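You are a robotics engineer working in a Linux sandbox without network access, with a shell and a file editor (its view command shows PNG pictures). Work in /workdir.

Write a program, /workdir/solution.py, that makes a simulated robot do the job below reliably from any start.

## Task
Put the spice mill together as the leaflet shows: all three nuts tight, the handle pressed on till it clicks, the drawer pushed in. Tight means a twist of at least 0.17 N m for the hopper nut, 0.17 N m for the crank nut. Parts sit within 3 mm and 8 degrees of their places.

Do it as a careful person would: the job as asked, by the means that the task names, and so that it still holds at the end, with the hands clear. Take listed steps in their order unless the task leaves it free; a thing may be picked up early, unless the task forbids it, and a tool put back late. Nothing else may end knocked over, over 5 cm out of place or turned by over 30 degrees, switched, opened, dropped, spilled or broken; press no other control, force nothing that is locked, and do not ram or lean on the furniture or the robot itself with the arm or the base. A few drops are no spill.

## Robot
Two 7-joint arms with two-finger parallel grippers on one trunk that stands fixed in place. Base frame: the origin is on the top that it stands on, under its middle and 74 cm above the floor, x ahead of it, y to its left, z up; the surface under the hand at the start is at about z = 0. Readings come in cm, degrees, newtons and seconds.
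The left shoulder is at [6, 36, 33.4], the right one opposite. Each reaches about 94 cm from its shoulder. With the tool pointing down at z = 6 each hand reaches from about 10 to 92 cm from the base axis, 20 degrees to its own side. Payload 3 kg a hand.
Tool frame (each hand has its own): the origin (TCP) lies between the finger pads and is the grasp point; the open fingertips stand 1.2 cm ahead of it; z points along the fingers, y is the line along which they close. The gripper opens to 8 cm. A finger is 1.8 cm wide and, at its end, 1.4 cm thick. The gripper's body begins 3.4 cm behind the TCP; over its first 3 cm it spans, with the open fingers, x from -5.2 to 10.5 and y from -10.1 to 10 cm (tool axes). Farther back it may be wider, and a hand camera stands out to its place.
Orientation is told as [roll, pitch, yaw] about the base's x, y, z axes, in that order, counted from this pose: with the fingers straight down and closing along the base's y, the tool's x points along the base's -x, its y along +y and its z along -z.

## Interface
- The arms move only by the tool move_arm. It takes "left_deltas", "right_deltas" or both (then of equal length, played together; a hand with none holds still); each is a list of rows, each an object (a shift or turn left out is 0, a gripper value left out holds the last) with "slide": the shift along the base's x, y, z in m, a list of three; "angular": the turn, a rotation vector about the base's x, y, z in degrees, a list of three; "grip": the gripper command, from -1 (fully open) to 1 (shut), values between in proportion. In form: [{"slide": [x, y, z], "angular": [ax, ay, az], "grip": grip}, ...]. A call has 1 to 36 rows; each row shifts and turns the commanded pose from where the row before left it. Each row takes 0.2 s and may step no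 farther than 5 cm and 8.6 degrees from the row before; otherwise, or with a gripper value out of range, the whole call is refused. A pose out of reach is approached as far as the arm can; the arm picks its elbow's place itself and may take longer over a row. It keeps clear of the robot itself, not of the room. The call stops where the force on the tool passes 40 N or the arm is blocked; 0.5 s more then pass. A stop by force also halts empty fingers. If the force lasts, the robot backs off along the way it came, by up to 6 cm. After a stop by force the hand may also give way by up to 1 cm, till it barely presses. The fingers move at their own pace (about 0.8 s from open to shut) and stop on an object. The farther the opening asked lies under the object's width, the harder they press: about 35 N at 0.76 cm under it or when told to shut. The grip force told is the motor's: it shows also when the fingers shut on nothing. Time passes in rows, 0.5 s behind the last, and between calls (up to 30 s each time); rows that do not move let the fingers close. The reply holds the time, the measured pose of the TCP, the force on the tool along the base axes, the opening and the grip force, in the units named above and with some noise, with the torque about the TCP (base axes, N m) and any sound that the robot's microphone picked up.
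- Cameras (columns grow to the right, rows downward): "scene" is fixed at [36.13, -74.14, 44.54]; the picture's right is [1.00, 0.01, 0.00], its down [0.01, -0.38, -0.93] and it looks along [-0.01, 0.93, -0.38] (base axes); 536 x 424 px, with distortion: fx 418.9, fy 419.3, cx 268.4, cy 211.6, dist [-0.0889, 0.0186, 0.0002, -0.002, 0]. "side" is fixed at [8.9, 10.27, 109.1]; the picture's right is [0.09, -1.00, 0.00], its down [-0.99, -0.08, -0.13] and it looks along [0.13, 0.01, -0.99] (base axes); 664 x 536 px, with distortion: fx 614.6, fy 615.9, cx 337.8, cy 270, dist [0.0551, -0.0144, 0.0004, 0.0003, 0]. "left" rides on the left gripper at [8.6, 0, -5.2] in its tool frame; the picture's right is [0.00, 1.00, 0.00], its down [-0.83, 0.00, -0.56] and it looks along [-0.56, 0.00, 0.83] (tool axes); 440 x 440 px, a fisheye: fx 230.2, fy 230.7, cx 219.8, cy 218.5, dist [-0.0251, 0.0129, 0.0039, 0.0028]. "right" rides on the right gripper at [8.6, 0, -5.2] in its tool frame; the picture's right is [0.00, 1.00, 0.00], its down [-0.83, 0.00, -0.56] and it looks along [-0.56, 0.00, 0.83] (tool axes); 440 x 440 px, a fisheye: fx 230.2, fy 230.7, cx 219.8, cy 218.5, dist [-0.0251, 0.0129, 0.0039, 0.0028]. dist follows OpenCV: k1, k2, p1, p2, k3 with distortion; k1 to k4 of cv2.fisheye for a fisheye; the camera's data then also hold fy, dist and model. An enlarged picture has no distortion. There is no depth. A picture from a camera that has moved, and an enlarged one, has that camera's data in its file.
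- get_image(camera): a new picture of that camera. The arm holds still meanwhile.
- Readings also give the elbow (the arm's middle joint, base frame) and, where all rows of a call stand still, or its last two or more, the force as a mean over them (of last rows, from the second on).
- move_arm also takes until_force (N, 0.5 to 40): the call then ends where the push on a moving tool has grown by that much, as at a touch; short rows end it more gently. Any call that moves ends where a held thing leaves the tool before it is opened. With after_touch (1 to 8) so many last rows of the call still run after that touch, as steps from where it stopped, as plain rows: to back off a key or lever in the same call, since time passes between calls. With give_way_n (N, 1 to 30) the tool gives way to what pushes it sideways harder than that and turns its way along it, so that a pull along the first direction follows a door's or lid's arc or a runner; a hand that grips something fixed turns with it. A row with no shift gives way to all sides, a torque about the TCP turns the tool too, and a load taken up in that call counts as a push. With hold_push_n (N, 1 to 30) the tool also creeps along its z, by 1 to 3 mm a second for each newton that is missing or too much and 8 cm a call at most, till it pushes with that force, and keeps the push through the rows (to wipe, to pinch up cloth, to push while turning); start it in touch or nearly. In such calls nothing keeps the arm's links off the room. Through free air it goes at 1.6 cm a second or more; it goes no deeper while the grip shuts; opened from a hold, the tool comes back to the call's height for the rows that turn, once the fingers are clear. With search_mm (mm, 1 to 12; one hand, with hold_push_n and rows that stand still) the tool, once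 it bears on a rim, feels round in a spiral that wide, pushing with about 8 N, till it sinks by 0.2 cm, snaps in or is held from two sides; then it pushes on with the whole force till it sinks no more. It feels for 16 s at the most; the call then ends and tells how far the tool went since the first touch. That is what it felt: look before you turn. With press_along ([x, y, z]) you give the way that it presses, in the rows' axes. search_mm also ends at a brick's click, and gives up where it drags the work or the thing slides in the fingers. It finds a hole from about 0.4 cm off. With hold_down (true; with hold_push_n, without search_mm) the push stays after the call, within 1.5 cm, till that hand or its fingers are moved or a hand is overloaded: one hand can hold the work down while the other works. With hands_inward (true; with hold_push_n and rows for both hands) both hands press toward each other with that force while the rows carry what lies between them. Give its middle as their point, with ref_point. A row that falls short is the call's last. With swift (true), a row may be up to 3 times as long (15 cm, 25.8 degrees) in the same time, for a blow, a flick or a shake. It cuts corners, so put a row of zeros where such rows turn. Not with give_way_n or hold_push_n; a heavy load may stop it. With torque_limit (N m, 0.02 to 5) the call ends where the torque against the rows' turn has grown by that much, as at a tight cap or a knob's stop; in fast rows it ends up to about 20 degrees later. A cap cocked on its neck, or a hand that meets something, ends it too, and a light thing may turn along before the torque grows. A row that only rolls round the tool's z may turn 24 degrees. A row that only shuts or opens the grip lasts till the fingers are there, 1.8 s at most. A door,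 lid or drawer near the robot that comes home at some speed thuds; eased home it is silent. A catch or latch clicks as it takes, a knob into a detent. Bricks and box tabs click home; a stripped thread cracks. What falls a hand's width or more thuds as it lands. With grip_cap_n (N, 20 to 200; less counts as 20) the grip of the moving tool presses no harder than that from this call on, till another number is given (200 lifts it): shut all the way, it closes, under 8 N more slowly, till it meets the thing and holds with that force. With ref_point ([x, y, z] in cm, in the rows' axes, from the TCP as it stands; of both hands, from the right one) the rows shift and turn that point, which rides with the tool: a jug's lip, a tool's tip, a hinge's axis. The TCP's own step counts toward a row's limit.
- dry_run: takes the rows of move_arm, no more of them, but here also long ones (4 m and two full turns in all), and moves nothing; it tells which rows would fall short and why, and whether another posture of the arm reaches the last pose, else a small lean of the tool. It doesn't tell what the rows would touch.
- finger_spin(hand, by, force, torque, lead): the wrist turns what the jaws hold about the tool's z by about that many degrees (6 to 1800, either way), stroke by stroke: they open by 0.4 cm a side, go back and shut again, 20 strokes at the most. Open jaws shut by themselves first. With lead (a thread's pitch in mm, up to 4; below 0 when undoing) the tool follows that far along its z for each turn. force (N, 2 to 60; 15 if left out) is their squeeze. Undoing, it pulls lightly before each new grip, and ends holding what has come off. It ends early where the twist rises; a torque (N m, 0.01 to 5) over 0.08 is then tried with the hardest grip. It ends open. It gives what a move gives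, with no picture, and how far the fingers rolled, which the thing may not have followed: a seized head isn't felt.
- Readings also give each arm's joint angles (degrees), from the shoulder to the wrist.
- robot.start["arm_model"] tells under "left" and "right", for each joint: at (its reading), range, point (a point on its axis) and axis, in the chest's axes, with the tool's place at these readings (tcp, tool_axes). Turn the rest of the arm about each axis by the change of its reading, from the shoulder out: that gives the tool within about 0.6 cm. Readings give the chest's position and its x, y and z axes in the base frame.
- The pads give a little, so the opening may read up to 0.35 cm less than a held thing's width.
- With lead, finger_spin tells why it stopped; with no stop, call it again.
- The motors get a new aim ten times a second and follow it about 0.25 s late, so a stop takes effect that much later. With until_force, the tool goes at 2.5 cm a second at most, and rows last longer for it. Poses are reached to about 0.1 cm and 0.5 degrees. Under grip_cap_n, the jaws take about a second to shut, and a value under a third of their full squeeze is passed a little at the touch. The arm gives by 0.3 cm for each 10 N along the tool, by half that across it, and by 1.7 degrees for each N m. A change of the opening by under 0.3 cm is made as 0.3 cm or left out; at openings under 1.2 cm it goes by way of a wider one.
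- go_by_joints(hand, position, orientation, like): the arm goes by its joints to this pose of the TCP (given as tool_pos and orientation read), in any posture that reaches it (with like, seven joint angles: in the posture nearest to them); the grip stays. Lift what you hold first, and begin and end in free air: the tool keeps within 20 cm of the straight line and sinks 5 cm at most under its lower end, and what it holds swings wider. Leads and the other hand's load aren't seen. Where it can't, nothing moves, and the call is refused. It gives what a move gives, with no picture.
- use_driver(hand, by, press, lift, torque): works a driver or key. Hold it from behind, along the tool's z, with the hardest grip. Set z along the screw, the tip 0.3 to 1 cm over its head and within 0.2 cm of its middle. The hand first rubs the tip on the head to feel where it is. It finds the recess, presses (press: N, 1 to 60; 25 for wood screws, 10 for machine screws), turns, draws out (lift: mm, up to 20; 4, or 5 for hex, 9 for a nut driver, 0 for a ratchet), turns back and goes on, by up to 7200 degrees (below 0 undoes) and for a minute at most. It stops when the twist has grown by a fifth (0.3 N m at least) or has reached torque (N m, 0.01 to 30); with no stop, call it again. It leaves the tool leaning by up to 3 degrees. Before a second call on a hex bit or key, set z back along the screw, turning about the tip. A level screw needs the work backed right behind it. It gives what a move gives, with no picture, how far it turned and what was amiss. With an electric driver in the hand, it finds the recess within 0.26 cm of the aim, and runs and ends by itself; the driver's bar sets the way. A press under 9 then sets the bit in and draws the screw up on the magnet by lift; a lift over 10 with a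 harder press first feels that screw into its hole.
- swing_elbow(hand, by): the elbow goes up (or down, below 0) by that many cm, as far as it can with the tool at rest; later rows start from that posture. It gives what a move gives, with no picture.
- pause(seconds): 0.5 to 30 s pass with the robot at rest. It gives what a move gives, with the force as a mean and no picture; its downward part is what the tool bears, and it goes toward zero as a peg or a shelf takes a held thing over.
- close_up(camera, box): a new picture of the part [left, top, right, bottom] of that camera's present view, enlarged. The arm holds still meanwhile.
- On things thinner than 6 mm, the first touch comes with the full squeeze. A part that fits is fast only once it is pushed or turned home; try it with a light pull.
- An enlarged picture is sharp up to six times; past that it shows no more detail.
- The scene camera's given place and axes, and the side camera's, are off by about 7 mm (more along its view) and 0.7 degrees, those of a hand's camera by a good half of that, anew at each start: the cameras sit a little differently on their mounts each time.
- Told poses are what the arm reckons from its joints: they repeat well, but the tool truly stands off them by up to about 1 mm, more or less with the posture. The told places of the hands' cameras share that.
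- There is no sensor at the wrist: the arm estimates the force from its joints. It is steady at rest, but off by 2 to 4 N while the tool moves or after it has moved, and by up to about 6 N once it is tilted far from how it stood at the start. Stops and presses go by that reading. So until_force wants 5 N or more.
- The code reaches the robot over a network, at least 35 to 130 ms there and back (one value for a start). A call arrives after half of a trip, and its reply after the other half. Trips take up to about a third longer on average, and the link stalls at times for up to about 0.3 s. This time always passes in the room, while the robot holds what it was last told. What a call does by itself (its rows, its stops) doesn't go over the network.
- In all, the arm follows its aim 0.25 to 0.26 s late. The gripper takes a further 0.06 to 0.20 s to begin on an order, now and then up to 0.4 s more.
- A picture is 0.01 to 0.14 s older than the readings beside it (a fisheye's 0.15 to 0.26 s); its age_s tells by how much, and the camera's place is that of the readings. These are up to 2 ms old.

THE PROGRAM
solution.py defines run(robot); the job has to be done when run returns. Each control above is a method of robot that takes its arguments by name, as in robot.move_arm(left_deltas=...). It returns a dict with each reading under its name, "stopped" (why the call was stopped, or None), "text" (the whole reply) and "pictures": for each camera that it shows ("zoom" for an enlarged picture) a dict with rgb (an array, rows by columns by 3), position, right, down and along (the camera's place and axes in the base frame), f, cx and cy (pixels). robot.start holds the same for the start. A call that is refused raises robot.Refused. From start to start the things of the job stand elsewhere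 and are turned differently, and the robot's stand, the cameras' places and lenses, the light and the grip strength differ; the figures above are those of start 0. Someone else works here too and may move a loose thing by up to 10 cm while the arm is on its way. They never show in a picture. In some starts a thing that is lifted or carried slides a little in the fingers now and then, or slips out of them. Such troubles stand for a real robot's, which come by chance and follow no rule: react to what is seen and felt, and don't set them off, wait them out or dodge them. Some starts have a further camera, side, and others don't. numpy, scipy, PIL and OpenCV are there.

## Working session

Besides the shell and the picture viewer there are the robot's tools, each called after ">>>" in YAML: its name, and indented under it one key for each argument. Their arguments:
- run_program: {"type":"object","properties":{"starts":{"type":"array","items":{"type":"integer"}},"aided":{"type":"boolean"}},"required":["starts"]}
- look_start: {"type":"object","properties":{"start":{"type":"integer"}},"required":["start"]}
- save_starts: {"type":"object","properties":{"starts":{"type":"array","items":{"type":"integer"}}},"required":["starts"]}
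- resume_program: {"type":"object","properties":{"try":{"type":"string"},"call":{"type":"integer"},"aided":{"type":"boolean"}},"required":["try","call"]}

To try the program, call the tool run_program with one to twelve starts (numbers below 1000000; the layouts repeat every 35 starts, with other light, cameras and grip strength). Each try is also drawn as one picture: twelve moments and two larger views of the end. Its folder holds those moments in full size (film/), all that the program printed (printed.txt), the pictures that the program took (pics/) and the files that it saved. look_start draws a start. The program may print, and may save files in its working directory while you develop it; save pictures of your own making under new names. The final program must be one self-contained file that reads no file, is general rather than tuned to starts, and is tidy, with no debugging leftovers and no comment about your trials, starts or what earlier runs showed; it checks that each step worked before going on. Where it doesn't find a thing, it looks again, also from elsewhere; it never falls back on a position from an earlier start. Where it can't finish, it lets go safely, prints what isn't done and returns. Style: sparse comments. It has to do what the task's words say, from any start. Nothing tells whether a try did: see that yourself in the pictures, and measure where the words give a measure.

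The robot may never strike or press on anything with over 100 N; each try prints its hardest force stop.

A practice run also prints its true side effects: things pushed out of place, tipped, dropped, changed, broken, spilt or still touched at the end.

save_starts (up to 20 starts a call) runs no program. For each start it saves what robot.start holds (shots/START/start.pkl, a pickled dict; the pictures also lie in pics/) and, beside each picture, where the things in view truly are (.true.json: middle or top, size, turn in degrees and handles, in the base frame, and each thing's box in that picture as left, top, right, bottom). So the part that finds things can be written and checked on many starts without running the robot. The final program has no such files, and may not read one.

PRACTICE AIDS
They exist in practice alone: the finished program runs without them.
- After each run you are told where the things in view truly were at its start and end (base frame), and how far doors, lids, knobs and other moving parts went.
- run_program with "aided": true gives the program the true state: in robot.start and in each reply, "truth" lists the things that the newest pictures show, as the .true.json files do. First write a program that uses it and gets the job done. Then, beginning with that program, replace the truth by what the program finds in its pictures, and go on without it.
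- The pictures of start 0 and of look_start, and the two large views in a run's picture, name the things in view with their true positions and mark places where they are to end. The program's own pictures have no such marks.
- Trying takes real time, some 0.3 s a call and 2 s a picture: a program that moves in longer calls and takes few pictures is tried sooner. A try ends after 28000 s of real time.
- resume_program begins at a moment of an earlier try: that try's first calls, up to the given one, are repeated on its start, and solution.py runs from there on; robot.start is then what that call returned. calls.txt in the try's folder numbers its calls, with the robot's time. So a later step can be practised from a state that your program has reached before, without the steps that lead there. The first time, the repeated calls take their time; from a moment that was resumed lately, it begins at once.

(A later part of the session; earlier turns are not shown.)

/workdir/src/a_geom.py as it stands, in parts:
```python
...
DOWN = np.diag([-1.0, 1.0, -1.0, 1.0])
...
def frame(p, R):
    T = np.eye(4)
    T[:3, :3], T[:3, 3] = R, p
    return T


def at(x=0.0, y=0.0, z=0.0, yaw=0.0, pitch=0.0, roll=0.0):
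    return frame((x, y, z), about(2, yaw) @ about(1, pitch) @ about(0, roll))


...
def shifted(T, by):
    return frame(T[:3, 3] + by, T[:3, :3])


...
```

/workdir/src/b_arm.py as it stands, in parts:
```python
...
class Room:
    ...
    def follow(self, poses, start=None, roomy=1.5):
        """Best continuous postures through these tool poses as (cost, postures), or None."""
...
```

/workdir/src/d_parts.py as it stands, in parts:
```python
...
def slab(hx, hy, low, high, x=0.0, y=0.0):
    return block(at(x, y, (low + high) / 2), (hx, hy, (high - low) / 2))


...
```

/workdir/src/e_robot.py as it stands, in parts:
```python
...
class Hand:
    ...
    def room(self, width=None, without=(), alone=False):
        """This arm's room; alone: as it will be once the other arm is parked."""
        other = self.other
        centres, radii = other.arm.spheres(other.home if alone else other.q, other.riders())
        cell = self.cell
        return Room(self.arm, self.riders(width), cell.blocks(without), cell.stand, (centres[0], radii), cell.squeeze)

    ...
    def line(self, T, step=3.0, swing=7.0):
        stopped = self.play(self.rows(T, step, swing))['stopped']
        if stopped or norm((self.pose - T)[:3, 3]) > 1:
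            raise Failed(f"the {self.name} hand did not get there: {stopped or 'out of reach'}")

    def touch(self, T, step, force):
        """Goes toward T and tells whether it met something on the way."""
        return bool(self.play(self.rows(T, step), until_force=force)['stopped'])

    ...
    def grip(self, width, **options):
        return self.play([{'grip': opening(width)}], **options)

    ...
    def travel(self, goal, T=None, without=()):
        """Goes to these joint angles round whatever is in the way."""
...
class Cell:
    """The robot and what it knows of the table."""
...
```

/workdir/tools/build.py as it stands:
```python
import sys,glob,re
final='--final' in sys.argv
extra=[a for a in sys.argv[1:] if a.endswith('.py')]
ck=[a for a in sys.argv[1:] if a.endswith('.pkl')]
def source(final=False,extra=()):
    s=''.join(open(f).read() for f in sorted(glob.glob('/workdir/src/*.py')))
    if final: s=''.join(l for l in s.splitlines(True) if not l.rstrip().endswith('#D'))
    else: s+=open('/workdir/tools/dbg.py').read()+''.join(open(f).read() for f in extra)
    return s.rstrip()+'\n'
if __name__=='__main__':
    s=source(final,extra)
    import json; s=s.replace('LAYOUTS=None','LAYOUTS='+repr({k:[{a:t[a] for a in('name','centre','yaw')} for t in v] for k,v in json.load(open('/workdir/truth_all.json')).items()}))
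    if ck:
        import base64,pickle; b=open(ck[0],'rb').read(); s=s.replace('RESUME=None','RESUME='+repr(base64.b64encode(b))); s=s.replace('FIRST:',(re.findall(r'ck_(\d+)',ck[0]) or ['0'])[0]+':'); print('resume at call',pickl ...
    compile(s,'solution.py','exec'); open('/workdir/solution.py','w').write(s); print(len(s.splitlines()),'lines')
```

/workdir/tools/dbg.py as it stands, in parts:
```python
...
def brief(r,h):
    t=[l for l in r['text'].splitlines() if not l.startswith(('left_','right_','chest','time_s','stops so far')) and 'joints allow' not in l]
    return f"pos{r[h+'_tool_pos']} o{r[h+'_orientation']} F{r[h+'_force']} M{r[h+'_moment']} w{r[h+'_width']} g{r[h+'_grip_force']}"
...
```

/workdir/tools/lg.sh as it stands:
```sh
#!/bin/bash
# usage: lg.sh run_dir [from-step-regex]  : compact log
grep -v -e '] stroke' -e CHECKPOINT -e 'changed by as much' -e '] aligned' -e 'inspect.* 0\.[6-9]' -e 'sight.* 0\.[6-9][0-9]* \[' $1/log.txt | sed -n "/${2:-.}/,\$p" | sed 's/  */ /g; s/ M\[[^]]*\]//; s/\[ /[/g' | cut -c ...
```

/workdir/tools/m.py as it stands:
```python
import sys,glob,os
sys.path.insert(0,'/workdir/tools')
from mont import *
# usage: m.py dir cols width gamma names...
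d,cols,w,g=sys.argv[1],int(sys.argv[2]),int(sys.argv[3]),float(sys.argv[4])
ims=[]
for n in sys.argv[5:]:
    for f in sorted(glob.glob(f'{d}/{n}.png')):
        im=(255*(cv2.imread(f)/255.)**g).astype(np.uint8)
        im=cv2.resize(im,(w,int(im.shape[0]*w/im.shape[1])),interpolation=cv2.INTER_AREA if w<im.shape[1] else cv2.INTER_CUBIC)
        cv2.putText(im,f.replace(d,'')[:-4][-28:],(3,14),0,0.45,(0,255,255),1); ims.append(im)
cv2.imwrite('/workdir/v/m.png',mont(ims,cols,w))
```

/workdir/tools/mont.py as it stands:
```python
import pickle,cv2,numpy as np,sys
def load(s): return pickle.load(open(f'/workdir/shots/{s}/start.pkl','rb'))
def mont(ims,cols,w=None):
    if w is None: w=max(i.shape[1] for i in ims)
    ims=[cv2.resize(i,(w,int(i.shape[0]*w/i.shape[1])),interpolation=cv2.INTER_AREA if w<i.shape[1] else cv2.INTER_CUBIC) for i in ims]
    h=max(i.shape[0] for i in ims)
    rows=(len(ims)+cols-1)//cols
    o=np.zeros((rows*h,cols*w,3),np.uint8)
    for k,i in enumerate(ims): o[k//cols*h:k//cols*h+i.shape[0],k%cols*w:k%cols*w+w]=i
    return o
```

```bash
cd /workdir && python3 tools/m.py runs/041_start0 4 380 1 d118_sight_case d120_held_drawer d123_sight_case d125_held_drawer
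```

```text
(no output)
```

View /workdir/v/m.png

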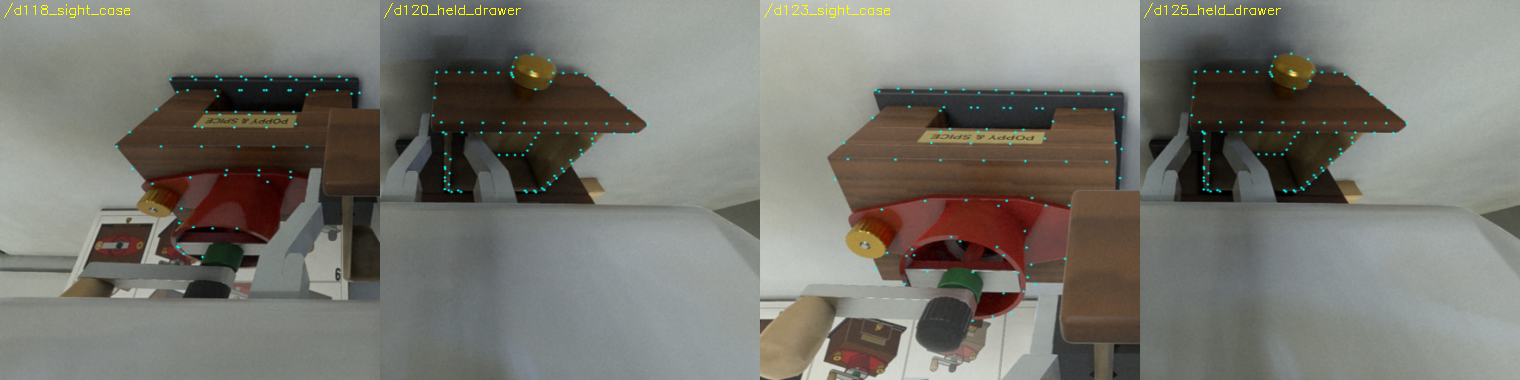

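```bash
cd /workdir; ls runs/041_start16/pics | sed -n '1,3p'; ls runs/041_start16/pics | grep -e '68[0-9]_' ; python3 - <<'E'
import json; print(json.load(open('/workdir/runs/041_start16/pics/'+sorted(f for f in __import__('os').listdir('/workdir/runs/041_start16/pics') if f.endswith('json'))[20])))
E
ls runs/041_start16/film
```

```text
000_left.json
000_left.png
000_right.json
689_zoom.json
689_zoom.png
{'position': [29.16, -6.76, 29.17], 'right': [0.4053, -0.9142, 0.0014], 'down': [-0.7571, -0.3348, 0.5609], 'along': [-0.5123, -0.2284, -0.8279], 'f': 288.5, 'cx': 214.5, 'cy': 346.2, 'age_s': 0.222}
00_0s.png
01_159s.png
02_349s.png
03_606s.png
04_791s.png
05_848s.png
06_912s.png
07_949s.png
08_978s.png
09_1012s.png
10_1047s.png
11_1071s.png
```

```bash
cd /workdir && python3 tools/m.py runs/041_start16/film 3 500 1 06_912s 07_949s 08_978s
```

```text
(no output)
```

View /workdir/v/m.png

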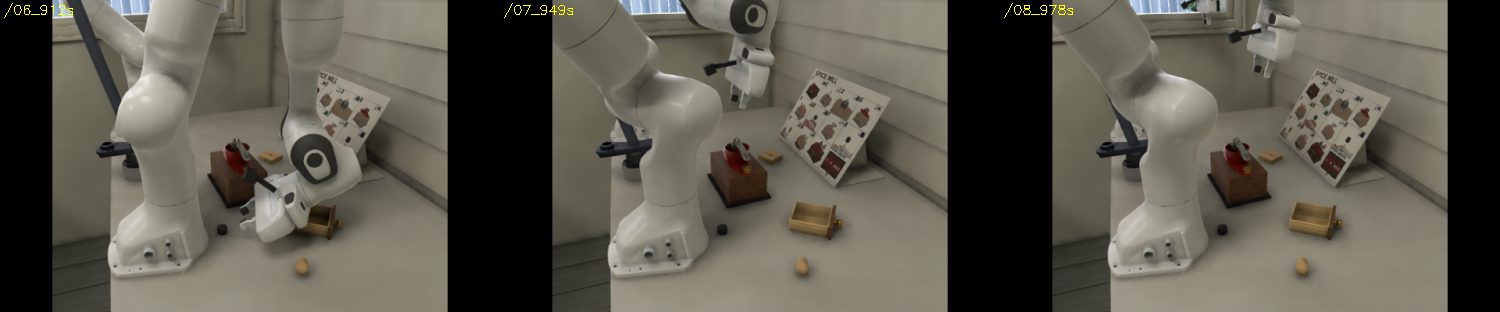

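```bash
cd /workdir && cat > tools/x_6.py <<'E'

def run(robot):
    cell=Cell(robot); h=cell.hands[1]; cell.unseen=[slab(100,32,0,12,y=4)]
    h.grip(4)
    for pitch,roll_ in ((50,0),(60,0),(70,0),(80,0),(90,0),(-60,0),(-45,0),(0,25),(0,45),(50,20)):
        plans=[]
        for yaw in range(0,360,20):
          for x,y in ((32,-50),(40,-50),(48,-50)):
            T=at(x,y,16,yaw,pitch,roll_)@DOWN; room=h.room()
            z=next((z for z in np.arange(0.5,15,.25) if room.follow([frame((x,y,z),T[:3,:3])])),None) if room.follow([T]) else None
            if z is None: continue
            p=room.follow([T,frame((x,y,z),T[:3,:3])])
            if p: plans.append((z+p[0]/4,z,T,p[1][0]))
        _,z,T,q=min(plans,key=best)
        h.travel(q,T); h.line(shifted(T,(z+2.5-16)*Z)); hit=h.touch(shifted(T,(z-2-16)*Z),.15,7)
        print(pitch,roll_,'model',z,hit,brief(cell.state,'right'))
        h.line(T)
E
python3 tools/build.py tools/x_6.py
```

```text
2403 lines
```

>>> run_program:
  starts: [0]
  aided: true

```text
start 0: the program ran to its end; ended at 110 s after 59 calls; force stops 0; side effects: none; picture: runs/042_start0/film.png
truly, at the start (base frame, cm): spice mill case middle [34.4, 10.7, 5.3], turned -88.0 degrees; burr spindle middle [41.6, 27.1, 6.2], turned -83.0 degrees; burr ring middle [16.7, 17.1, 1.2], turned -110.0 degrees; mill hopper middle [22.7, 42.0, 2.3], turned 69.0 degrees; spindle collar middle [47.8, 11.7, 0.6], turned -104.0 degrees; mill crank middle [46.0, -20.5, 1.2], turned -106.0 degrees; mill drawer middle [40.5, -8.6, 1.9], turned -89.0 degrees; hopper nut middle [20.6, -10.0, 0.7], turned -23.0 degrees; hopper nut middle [46.5, 0.2, 0.7], turned -53.0 degrees; crank nut middle [8.8, -17.2, 1.0], turned -4.0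 degrees; crank handle middle [24.1, -18.5, 1.3], turned 155.0 degrees; mill leaflet middle [62.6, -0.7, 13.3], turned -86.0 degrees; spindle holder middle [41.6, 27.1, 0.9], turned -83.0 degrees
truly, at the end (base frame, cm): spice mill case middle [34.4, 10.7, 5.3], turned -88.0 degrees; burr spindle middle [41.6, 27.1, 6.2], turned -83.0 degrees; burr ring middle [16.7, 17.1, 1.2], turned -110.0 degrees; mill hopper middle [22.7, 42.0, 2.3], turned 69.0 degrees; spindle collar middle [47.8, 11.7, 0.6], turned -104.0 degrees; mill crank middle [46.0, -20.5, 1.2], turned -106.0 degrees; mill drawer middle [40.5, -8.6, 1.9], turned -89.0 degrees; hopper nut middle [20.6, -10.0, 0.7], turned -23.0 degrees; hopper nut middle [46.5, 0.2, 0.7], turned -53.0 degrees; crank nut middle [8.8, -17.2, 1.0], turned -4.0 degrees; crank handle middle [24.1, -18.5, 1.3], turned 155.0 degrees; shiso seedling middle [36.0, -80.1, 4.4], turned -55.0 degrees; planting cup middle [26.0, -78.6, 2.4], turned -90.0 degrees; spindle holder middle [41.6, 27.1, 0.9], turned -83.0 degrees; chive seedling middle [36.0, -87.6, 4.4], turned -20.0 degrees; mill leaflet middle [62.6, -0.7, 13.3], turned -86.0 degrees
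50 0 model 0.5 True pos[48.05, -49.99, 1.45] o[0.1, 49.9, 0.3] F[0.3, -0.4, 2.2] M[-0.33, 0.08, -0.29] w4.0 g0.1
60 0 model 1.75 True pos[40.08, -49.96, 2.21] o[0.0, 59.7, -0.1] F[-0.6, 0.4, 2.5] M[-0.52, 0.0, -0.19] w4.0 g0.1
70 0 model 3.25 True pos[40.0, -49.96, 3.35] o[0.9, 70.1, 0.7] F[0.9, 0.4, 2.5] M[-0.58, -0.12, -0.16] w4.0 g0.1
80 0 model 4.75 True pos[39.99, -49.99, 4.3] o[0.2, 79.8, 0.2] F[-0.4, 0.4, 3.4] M[-0.54, -0.15, -0.29] w4.0 g0.1
90 0 model 6.0 True pos[32.01, -49.99, 5.17] o[-17.3, 89.9, -17.2] F[-0.4, -1.2, 3.8] M[-0.46, -0.29, -0.33] w4.0 g0.0
-60 0 model 7.0 True pos[48.0, -50.01, 5.88] o[-0.1, -59.5, -60.2] F[-0.7, 3.3, 8.9] M[1.35, 0.42, -0.08] w4.0 g0.1
-45 0 model 4.25 True pos[48.07, -49.98, 3.21] o[0.1, -44.6, -59.7] F[1.9, -0.4, 3.8] M[0.54, 0.11, 0.03] w4.0 g0.2
0 25 model 1.25 True pos[48.1, -50.0, 2.56] o[24.9, 0.0, 60.0] F[-0.5, -0.9, 2.8] M[-0.15, 0.08, -0.17] w3.98 g0.0
0 45 model 4.5 True pos[48.03, -50.06, 4.11] o[44.7, 0.3, 80.1] F[0.3, -0.8, 2.2] M[-0.32, 0.05, -0.3] w4.0 g0.1
50 20 model 1.0 True pos[47.94, -50.0, 2.18] o[20.2, 49.8, 20.2] F[0.4, -0.8, 4.6] M[-0.36, 0.04, -0.2] w3.98 g0.0
```

```bash
cd /workdir && for s in 2 16 29 0; do echo == $s; grep -v -e 'changed by as much' -e showing -e 'found case' runs/041_start$s/log.txt | grep -B3 -m$([ $s = 2 ] && echo 3 || ([ $s = 16 ] && echo 1 || echo 2)) FAILED | sed 's/  */ /g; s/ M\[[^]]*\]//; s/\[ /[/g' | cut -c1-150; done; grep -c REFUSED runs/041*/log.txt; grep -h 'passed its limit' -B2 -A1 runs/041_start2/log.txt | cut -c1-170
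```

```text
== 2
[238s #163] fit plan burr ring left 2.61 4.2 [0.21 -0.12 2.6 ] ypr[-30. 45. 0.]
[248s #169] MOVED burr ring 5.4 [42.0, 51.4, 1.2] 100.0 0 [[49.0, 57.0, 7.0], [36.0, -48.0, 42.0]]
[248s #171] sight burr ring 0.03 [43.61 56.21 -0. ] ypr[13.9 0. 0. ] moved [-0.69 0.44 -0. ] ypr[-22.5 0. 0. ]
[248s #171] FAILED the burr ring is not where it was
--
[333s #247] inspect hopper 0.77 change [-0.32 0.04 0.55] ypr[0. 0. 0.] err 0.1 tilt 0/0
[341s #254] sight case 0.72 [27.23 17.37 -0.03] ypr[117.1 0. 0. ] moved [-0.06 0.02 -0. ] ypr[-0.8 0. 0. ]
[344s #257] inspect hopper 0.74 change [-0.23 0.02 0.67] ypr[-0.1 -1.1 0.1] err 0.3 tilt 1/1
[344s #257] FAILED the hopper has shifted in the fingers
--
[679s #479] twists [-0.42 -0.12 0.03 -0.01 -0.04 -0.06 0.04 -0.01] -0.07 3.4
[687s #488] twists [-0.1 0.02 0. 0.1 0. 0.04 0.12 0.1 ] 0.04 2.37
[690s #491] sight case 0.28 [27.28 16.9 -0.03] ypr[121.1 0. 0. ] moved [-0.6 0.19 0.05] ypr[4.1 0. 0. ]
[690s #491] FAILED the case is not where it was
== 16
[826s #611] put pos[39.97, 12.91, 2.24] o[-0.7, 30.2, -0.3] F[-0.9, -0.5, 2.6] w0.74 g26.0
[828s #613] fit plan crank left 0.73 1.78 [1.6 -0. 1.4] ypr[0. 0. 0.]
[838s #621] sight crank 0.17 [35.84 19.48 0. ] ypr[-64.9 0. 0. ] moved [-0.51 -0.13 0. ] ypr[-4.9 0. 0. ]
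[838s #621] FAILED the crank is not where it was
== 29
[332s #263] felt [0.75 0.2 1.18] pos[34.18, 6.36, 14.77] o[-0.2, 19.0, 176.4] F[0.5, 0.5, -2.3] w7.06 g38.4
[339s #264] move_arm says ['the left tool went since the first touch: [0.05, 0.14, -0.1]', 'stopped in row 5 (left hand): it sank and bears again, or 
[339s #264] felt [0.92 0.34 0.96] pos[34.35, 6.5, 14.55] o[0.5, 19.3, 175.7] F[-1.3, -1.5, 0.7] w7.04 g37.5
[339s #264] FAILED the hopper does not go in
--
[567s #426] MOVED hopper nut 5.8 [43.6, 38.5, 0.7] -175.0 0 [[42.0, 44.0, 4.0], [36.0, -48.0, 42.0]]
[569s #427] MOVED hopper nut 9.9 [44.8, 34.5, 0.7] -178.0 0 [[42.0, 44.0, 1.0], [36.0, -48.0, 42.0]]
[574s #432] gripped pos[41.98, 44.01, 1.36] o[-0.1, 0.0, -70.0] F[-0.6, 1.3, 1.2] w0.0 g30.8
[575s #433] FAILED the fingers missed the hopper nut
== 0
[216s #192] felt [-0.32 -0.53 0.99] pos[33.96, 10.41, 14.5] o[2.5, 20.2, -7.8] F[0.7, -1.8, 0.6] w6.97 g33.0
[234s #193] move_arm says ['the right tool went since the first touch: [0.29, -0.37, -0.59]']
[234s #193] felt [-0.03 -0.92 0.38] pos[34.25, 10.02, 13.89] o[2.5, 19.9, -10.5] F[-0.3, 3.7, 6.1] w6.89 g31.1
[234s #193] FAILED the hopper does not go in
--
[1011s #758] STEP handle pressed on
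[1011s #758] fit plan handle left 2.41 2.6 [-0.35 -0. 2.3 ] ypr[180. 90. 0.]
[1017s #763] sight handle 0.38 [25.38 -18.84 1.51] ypr[-25.3 86. -180. ] moved [-0.02 -0.01 0.29] ypr[0.1 0. 1.1]
[1017s #763] FAILED the handle is not where it was
runs/041_start0/log.txt:10
runs/041_start13/log.txt:0
runs/041_start16/log.txt:0
runs/041_start2/log.txt:1
runs/041_start20/log.txt:1
runs/041_start29/log.txt:0
runs/041_start4/log.txt:0
[169s #115] drag pos[37.19, 18.91, 8.53] o[-0.2, 0.4, 147.7] F[12.3, -3.3, -0.6] M[0.06, -0.07, 0.28] w1.22 g0.0
[170s #116] drag pos[36.2, 18.95, 8.65] o[-0.3, 0.3, 147.3] F[15.0, -3.7, 1.1] M[0.08, 0.02, 0.03] w1.22 g0.0
[172s #117] move_arm says ['stopped in row 3 (right hand): the force on the tool passed its limit at 40 N (the readings are from after the stop); the commanded pose is no
[172s #117] drag pos[35.4, 18.95, 8.7] o[0.0, 0.5, 147.6] F[-0.9, -1.5, -0.9] M[0.25, 0.01, -0.11] w1.22 g0.0
```

```bash
cd /workdir && tools/lg.sh runs/041_start2 'STEP second' 170 | grep -v -e showing -e 'found case' | head -40; sed -n '/STEP second/,$p' runs/041_start2/log.txt | grep '] stroke' | awk 'NR%3==1' | head -12 | sed 's/  */ /g' | cut -c1-140; grep REFUSED runs/041_start0/log.txt | sed 's/  */ /g' | cut -c1-170 | head -5
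```

```text
[760s #561] STEP second hopper nut tight
[760s #561] fit plan hopper nut right 0.56 2.4 [0. 0. 1.4] ypr[140. 0. 0.]
[774s #574] gripped pos[41.88, -2.1, 1.41] o[0.0, 0.2, 109.8] F[-0.9, 0.9, -0.5] w2.37 g25.0
[785s #586] sight case 0.57 [27.89 15.98 -0.08] ypr[121.3 0. 0. ] moved [0.07 -0.04 0. ] ypr[-0.1 0. 0. ]
[790s #590] lowered [0. -0.02 -0.02] pos[31.62, 9.76, 11.11] o[0.0, 0.3, 121.0] F[-1.6, 0.3, 1.5] w2.37 g24.6
[792s #593] offset hopper nut 0.81 [0. -0.02 0.48] ypr[-0.2 -0.2 0.1]
[792s #594] TRUE hopper nut rel [-7.19 0.01 10.4 ] yaw 16 tilt 0 [9.7, 11.0]
[930s #667] twists [-0.06 0. -0.01 0. 0.01 0.09 -0.05 0. -0.12 -0.06 -0.09 -0.13] -0.04 3.37
[941s #680] twists [0.07 0.06 -0.01 -0.12 0.09 0.28 0.28 0.17 0.06 0.06 0. 0.15] 0.09 2.37
[943s #684] offset hopper nut 0.69 [-0.09 0.01 -0.08] ypr[0. -0.3 0.4]
[943s #685] TRUE hopper nut rel [-7.22 0.02 9.8 ] yaw 0 tilt 0 [9.1, 10.4]
[945s #686] STEP collar on the spindle
[945s #686] fit plan collar left 1.44 2.35 [0.09 0.08 1.64] ypr[40. 20. 0.]
[958s #697] gripped pos[24.36, 55.8, 1.62] o[0.0, 20.0, 40.8] F[1.2, 0.8, 0.3] w2.18 g25.3
[971s #710] lowered [0.02 -0.03 0.04] pos[28.07, 15.65, 14.72] o[0.0, 19.1, -18.4] F[2.0, 1.5, 0.9] w2.18 g25.0
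[974s #713] offset collar 0.81 [-0.1 -0.02 0.08] ypr[0.2 0. -0.4]
[974s #714] TRUE spindle collar rel [0. 0. 13.7] yaw 110 tilt 0 [13.1, 14.2]
[975s #715] STEP crank on the square
[982s #721] square 0.58 0.2
[982s #721] shift crank left 1.3 [21.58 -35.43 2.23] ypr[-168.1 -20. 0. ] [40.89 -28.2 0. ] ypr[-30. 0. 0.]
[994s #729] sight crank 0.56 [20.09 -28.57 0. ] ypr[-78.2 0. 0. ] moved [0.18 0.07 -0. ] ypr[-0.1 0. 0. ]
[1000s #734] gripped pos[21.72, -35.61, 2.23] o[0.0, -19.9, -168.1] F[0.9, 0.5, -0.8] w0.74 g25.2
[1001s #735] WIDTH 0.74 1.04
[1001s #737] inspect crank 0.34 change [-0.62 -0.1 -0.8 ] ypr[1. 12.1 -0.8] err 7.5 tilt 91/12
[1002s #738] go_by_joints says ['stopped (left hand): the held thing left the tool; the commanded pose is now the measured one']
[1002s #738] WIDTH 0.74 0.0
[1002s #738] FAILED the crank slipped out of the fingers
[1004s #739] MOVED mill crank 4.5 [19.3, -35.3, 0.9] -57.0 90 [[23.0, -35.0, 7.0], [36.0, -48.0, 42.0]]
[1036s #755] REFUSED left it found no way there; nothing moved [53.4 16.4 -21.6 112.3 9.9 33.8 25.3] [65.4 9.5 10.4 116.3 13.9 58.6 68. ] [-16.1 -43.5 -4.3 144.4 -3. 79.1
[1042s #759] move_arm says ['left hand out of reach, approached as far as the arm can: row 5 (row 5: the arm would meet the other arm; short by 0.9 cm and 1.0 degrees)']
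[1042s #762] found crank 0.48 0.62 True [1. 1. 1.] FALSE off 2.3 turned 21 [18. -32.]
[1058s #769] square 0.55 0.0
[1058s #769] squeeze 0.4
[1058s #769] squeeze 0.8
[1058s #769] squeeze 1.2000000000000002
[1058s #769] FAILED no way to take the crank
[1089s #792] found crank 0.5 0.65 True [1. 1. 1.] FALSE off 3.5 turned 21 [18. -32.]
[1097s #795] square 0.53 -0.6
[1097s #795] FAILED no way to take the crank
[1114s #810] found crank 0.62 0.63 True [1. 1. 1.] FALSE off 3.4 turned 21 [18. -32.]
[806s #606] stroke 2070 pos[31.64, 9.77, 10.46] o[0.1, -0.2, 74.6] F[-1.1, -3.3, 1.7] M[0.11, -0.06, -0.01] w2.44 g24.7
[821s #612] stroke 1799 pos[31.64, 9.74, 10.46] o[0.0, -0.1, 74.8] F[0.3, 0.1, -0.4] M[0.17, 0.01, -0.09] w2.44 g25.3
[836s #618] stroke 1528 pos[31.63, 9.67, 10.51] o[0.0, -0.3, 74.7] F[-1.9, 0.8, -1.6] M[-0.01, -0.06, 0.0] w2.44 g25.1
[849s #624] stroke 1257 pos[31.62, 9.68, 10.45] o[0.0, 0.0, 74.8] F[-1.7, 0.0, 0.2] M[0.14, -0.14, -0.12] w2.44 g25.4
[863s #630] stroke 986 pos[31.65, 9.72, 10.45] o[0.0, 0.2, 74.9] F[-2.1, -1.1, -2.1] M[0.23, -0.28, -0.05] w2.44 g25.3
[876s #636] stroke 715 pos[31.62, 9.69, 10.5] o[-0.4, -0.3, 74.3] F[-0.8, 2.7, 0.6] M[0.01, 0.01, 0.02] w2.44 g24.9
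[890s #642] stroke 444 pos[31.56, 9.54, 10.49] o[-0.1, -0.1, 74.7] F[-3.8, -4.1, 2.4] M[0.01, -0.09, -0.07] w2.44 g24.8
[905s #648] stroke 173 pos[31.57, 9.53, 10.51] o[-0.2, -0.1, 74.8] F[-3.5, -1.5, -0.6] M[-0.01, 0.04, 0.14] w2.44 g25.1
[918s #654] stroke -30 pos[31.64, 9.56, 10.46] o[-0.2, 0.2, 142.8] F[1.6, 0.1, -0.5] M[-0.05, -0.04, 0.13] w2.37 g25.1
[280s #233] REFUSED right it found no way there; nothing moved [ 2.2 14. 45.4 137.4 -27. 49.3 23.1] [-37.3 20.4 79.6 167.1 -66.6 21.9 -16. ] [-16. -43.7 -4.5 144.6 -3. 79
[1130s #872] REFUSED right it found no way there; nothing moved [ 37.4 -5.3 29.9 152.6 -19.8 14.1 44.5] [ 50.4 9.8 33.1 149.9 -21. 0.5 62.3] [-16. -43.6 -4.3 144.6 -3.1 7
[1230s #955] REFUSED right it found no way there; nothing moved [ -12.6 5.4 15.4 163.9 -8.5 11. -137.3] [ 12.1 -14.8 29.1 154.6 -14.5 -10.2 -54. ] [-16.1 -43.7 -4.1 144.7
[1237s #959] REFUSED right it found no way there; nothing moved [ 17.7 -14.1 30.5 154.7 16. -10.3 -79.2] [ 57.5 19.4 22.8 140.7 -37.7 12.6 71.6] [-16.2 -43.7 -4.2 144.7 -
[1284s #1000] REFUSED right it found no way there; nothing moved [ 58.7 20.2 16.5 142. -19.5 18.8 91.6] [ 56.7 18.7 27.4 141.9 -15. 17.4 64.1] [-16.2 -43.6 -4.4 144.6 -2.
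```

```bash
cd /workdir && tools/lg.sh runs/041_start2 'STEP first' 150 | grep -v -e showing -e 'found case' | sed '/STEP second/,$d' | cut -c1-140; sed -n '/STEP first/,/STEP second/p' runs/041_start2/log.txt | grep '] stroke' | awk 'NR%4==1' | sed 's/  */ /g' | cut -c1-140; grep -h twists runs/041_start{0,13,29,20,4,16}/log.txt | sed 's/.*\] //' | awk '{if ($2>3) i=$1; else printf "%.2f ", $1-i}'
```

```text
[388s #295] STEP first hopper nut tight
[388s #295] shift hopper nut left 2.11 [7.7 -12.21 1.64] ypr[-23.4 20. 0. ] [46. -28. 0.] ypr[60. 0. 0.]
[405s #303] gripped pos[7.59, -12.16, 1.64] o[0.0, 20.1, -23.0] F[0.4, 2.0, 1.5] w2.41 g24.4
[415s #311] put pos[46.01, -27.98, 1.77] o[-0.1, 20.3, 40.4] F[2.4, 1.3, 0.5] w2.37 g25.3
[417s #313] fit plan hopper nut right 1.33 2.4 [0. 0. 1.4] ypr[-140. 0. 0.]
[437s #330] gripped pos[46.05, -28.03, 1.37] o[0.0, 0.4, -80.0] F[-0.1, 0.2, 0.7] w2.37 g25.6
[454s #346] lowered [0.01 0. -0.05] pos[23.82, 23.88, 11.05] o[0.0, 0.3, -22.8] F[0.3, -0.9, 0.5] w2.37 g24.9
[457s #349] offset hopper nut 0.78 [-0.03 -0.04 0.5 ] ypr[0.8 -0.1 0.1]
[457s #350] TRUE hopper nut rel [7.2 0.03 10.4 ] yaw 113 tilt 0 [9.7, 11.0]
[679s #479] twists [-0.42 -0.12 0.03 -0.01 -0.04 -0.06 0.04 -0.01] -0.07 3.4
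[687s #488] twists [-0.1 0.02 0. 0.1 0. 0.04 0.12 0.1 ] 0.04 2.37
[690s #491] sight case 0.28 [27.28 16.9 -0.03] ypr[121.1 0. 0. ] moved [-0.6 0.19 0.05] ypr[4.1 0. 0. ]
[690s #491] FAILED the case is not where it was
[724s #524] twists [0.03 -0.01 -0.11 -0.05 -0.03 0.09 0.02 -0.04] -0.01 3.37
[733s #533] twists [0.21 0.01 -0.03 0.06 0.06 -0.03 -0.01 0.05] 0.04 2.41
[748s #546] twists [0.01 0.08 -0.02 0.05 0.02 0.08 -0.07 0.05] 0.02 3.44
[756s #555] twists [0.26 0.26 0.09 0.12 0.11 0.05 0.29 0.32] 0.19 2.41
[758s #559] offset hopper nut 0.73 [0.07 -0.04 -0.08] ypr[-0.2 0. -0.2]
[758s #560] TRUE hopper nut rel [7.19 -0.01 9.7 ] yaw 90 tilt 0 [9.1, 10.4]
[473s #362] stroke 2120 pos[23.9, 23.85, 10.5] o[-0.4, 0.0, 129.7] F[-2.4, 0.0, -0.1] M[0.12, -0.19, -0.04] w2.44 g24.8
[487s #370] stroke 1958 pos[23.91, 23.84, 10.49] o[0.1, -0.4, 129.7] F[-0.8, -0.1, -0.6] M[0.09, -0.02, -0.08] w2.44 g25.0
[501s #378] stroke 1797 pos[23.97, 23.69, 10.52] o[-0.2, -0.3, 129.5] F[-0.2, -5.2, 2.0] M[0.19, 0.05, 0.09] w2.41 g24.7
[514s #386] stroke 1635 pos[23.88, 23.75, 10.5] o[0.1, -0.2, 129.7] F[-3.6, -0.4, -1.1] M[0.13, -0.19, -0.02] w2.44 g24.9
[528s #394] stroke 1474 pos[23.9, 23.69, 10.59] o[0.1, -0.1, 129.7] F[-1.8, -3.9, 0.2] M[-0.07, -0.06, -0.01] w2.41 g24.3
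[542s #402] stroke 1312 pos[23.81, 23.6, 10.6] o[0.0, -0.1, 129.6] F[-3.6, -0.9, -1.3] M[0.12, -0.13, 0.11] w2.41 g24.8
[556s #410] stroke 1151 pos[23.88, 23.49, 10.54] o[-0.2, 0.0, 129.4] F[0.1, -4.8, -0.2] M[0.13, 0.09, 0.01] w2.44 g24.9
[570s #418] stroke 989 pos[23.77, 23.34, 10.5] o[0.0, -0.1, 129.5] F[-5.5, -1.4, -1.0] M[0.09, -0.08, -0.06] w2.44 g24.8
[586s #426] stroke 830 pos[23.72, 23.06, 10.5] o[0.2, -0.2, 130.4] F[-7.3, -3.5, 3.0] M[0.01, -0.11, 0.11] w2.44 g25.3
[602s #434] stroke 671 pos[23.7, 22.73, 10.62] o[-0.1, -0.1, 130.2] F[-12.7, -5.2, 5.1] M[-0.1, -0.06, -0.03] w2.37 g24.5
[616s #442] stroke 513 pos[23.9, 22.37, 10.49] o[0.3, -0.5, 130.5] F[-11.2, -10.8, 6.2] M[0.13, -0.21, 0.04] w2.37 g24.9
[632s #450] stroke 356 pos[24.06, 22.13, 10.47] o[0.1, -0.6, 130.5] F[-10.7, -6.0, 4.0] M[0.04, -0.1, 0.08] w2.37 g24.8
[648s #458] stroke 198 pos[24.29, 21.82, 10.45] o[0.3, -0.2, 130.5] F[-8.5, -4.2, 0.2] M[-0.24, -0.08, 0.09] w2.37 g25.6
[663s #466] stroke 40 pos[24.44, 21.5, 10.42] o[0.3, -0.3, 130.4] F[-8.9, -5.9, 2.5] M[0.16, 0.02, 0.16] w2.37 g24.7
[739s #537] stroke -20 pos[24.12, 22.14, 10.53] o[0.0, -0.1, 69.9] F[-2.5, -2.1, 0.4] M[0.4, -0.27, 0.09] w2.44 g25.0
0.21 0.15 0.31 0.34 0.31 0.13 0.15 0.19 0.41 0.35 0.28 0.20 0.34 0.34 0.35 0.20 0.31 0.31 0.27 0.24 0.12 0.16 0.16 
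```

```bash
cd /workdir && cat tools/fake.py tools/ed.py
```

```text
"""kinematic dry run of the whole job with perfect perception"""
from lib import *
import lib,time,traceback
G=lib.__dict__
class Fake(Stub):
    def move_arm(s,**k):
        h=next(h for h in s.c.hands if h.name+'_deltas' in k); T=h.pose; q=h.q; st=s.c.state
        for r in k[h.name+'_deltas']:
            if 'grip' in r:
                w=(1-r['grip'])*4; st[h.name+'_width']=max(w,s.hold) if w<.01 else w
            if 'slide' in r or 'angular' in r:
                T=frame(T[:3,3]+100*np.array(r.get('slide',(0,0,0))),turn(r.get('angular',(0,0,0)))@T[:3,:3])
                o=h.arm.postures(T)
                if not len(o): s.notes.append('noIK'); continue
                q=o[norm(o-q).argmin()]
        setq(h,q); st['stopped']=None; st['text']='snap'; return st
    def go_by_joints(s,hand,like,**k):
        h=next(h for h in s.c.hands if h.name==hand); s.deg+=np.abs(h.q-like).max(); setq(h,np.array(like)); s.c.state['stopped']=None; return s.c.state
def dry(s,verbose=False,steps=None):
    r=Fake(s); r.hold=0; r.deg=0; r.notes=[]; c=Cell(r); r.c=c; c.state=dict(c.state); c.parts=true_parts(TRUTH[str(s%35)])
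    for h in c.hands: setq(h,h.home)
    DBG['save']=False; out=[]
    def lg(*a):
        if verbose and a[0] in('fit plan','shift','stop','pushes','closed','STEP'): print('  ',*a)
        if a[0]=='shift': out.append('shift:'+a[1])
        if a[0]=='squeeze': out.append('squeeze')
        if a[0]=='aside': out.append('aside:'+a[1])
        if a[0]=='room': out.append(f'room{a[1:]}'.replace('.0','').replace(' ',''))
        if a[0]=='fit plan' and a[3]>4: out.append(f'{a[1]}~{a[3]}')
    take0=G.setdefault('take0',G['take'])
    def take(p,m):
        r.hold=m.width
        try: take0(p,m)
        finally: r.hold=0
    def mc(h):
        k=c.parts['crank']; k.seat=at(z=CRANK_FOOT,yaw=0 if DBG.get('tight') else yaw_of(k.seat)); c.place(c.case,c.case.pose); return 0
    def rd(h,*a): DBG['tight']=c.parts['crank nut'].seat is not None; return True
    DBG['tight']=False
    G.update(log=lg,take=take,sight=lambda *a:1,inspect=lambda h:1,offset_along=lambda *a:0,watch=lambda c:0,measure_square=lambda h:0,measure_crank=mc,run_down=rd,brief=lambda *a:'',dbg_call=lambda *a:0)
    t0=time.time()
    try:
        if 'prepare' in G: G['prepare'](c)
        for title,name,step in STEPS[:steps]:
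            t=time.time(); lg('STEP',title); step(c,c.parts[name])
            if time.time()-t>25: out.append(f'slow:{name}:{time.time()-t:.0f}')
        clear_away(c); res='ok'
    except Failed as e:
        res=f'FAIL {title}: {e}'
        if verbose: traceback.print_exc(limit=-4)
    print(s,res,out,set(r.notes) or '',f'{time.time()-t0:.0f}s {r.deg:.0f}deg',flush=True)
    return c
if __name__=='__main__':
    v='-v' in sys.argv
    for s in [int(a) for a in sys.argv[1:] if a.isdigit()]: dry(s,v,1 if '-1' in sys.argv else None)
def sub(f,a,b,n=1):
    f='/workdir/src/'+f if '/' not in f else f
    s=open(f).read(); assert s.count(a)>=1,('missing',f,a); assert n==0 or s.count(a)==n,('count',f,a,s.count(a)); open(f,'w').write(s.replace(a,b))
def between(f,a,b,new):
    s=open('/workdir/src/'+f).read(); i=s.index(a); j=s.index(b,i) if b else len(s)
    open('/workdir/src/'+f,'w').write(s[:i]+new+s[j:])
```

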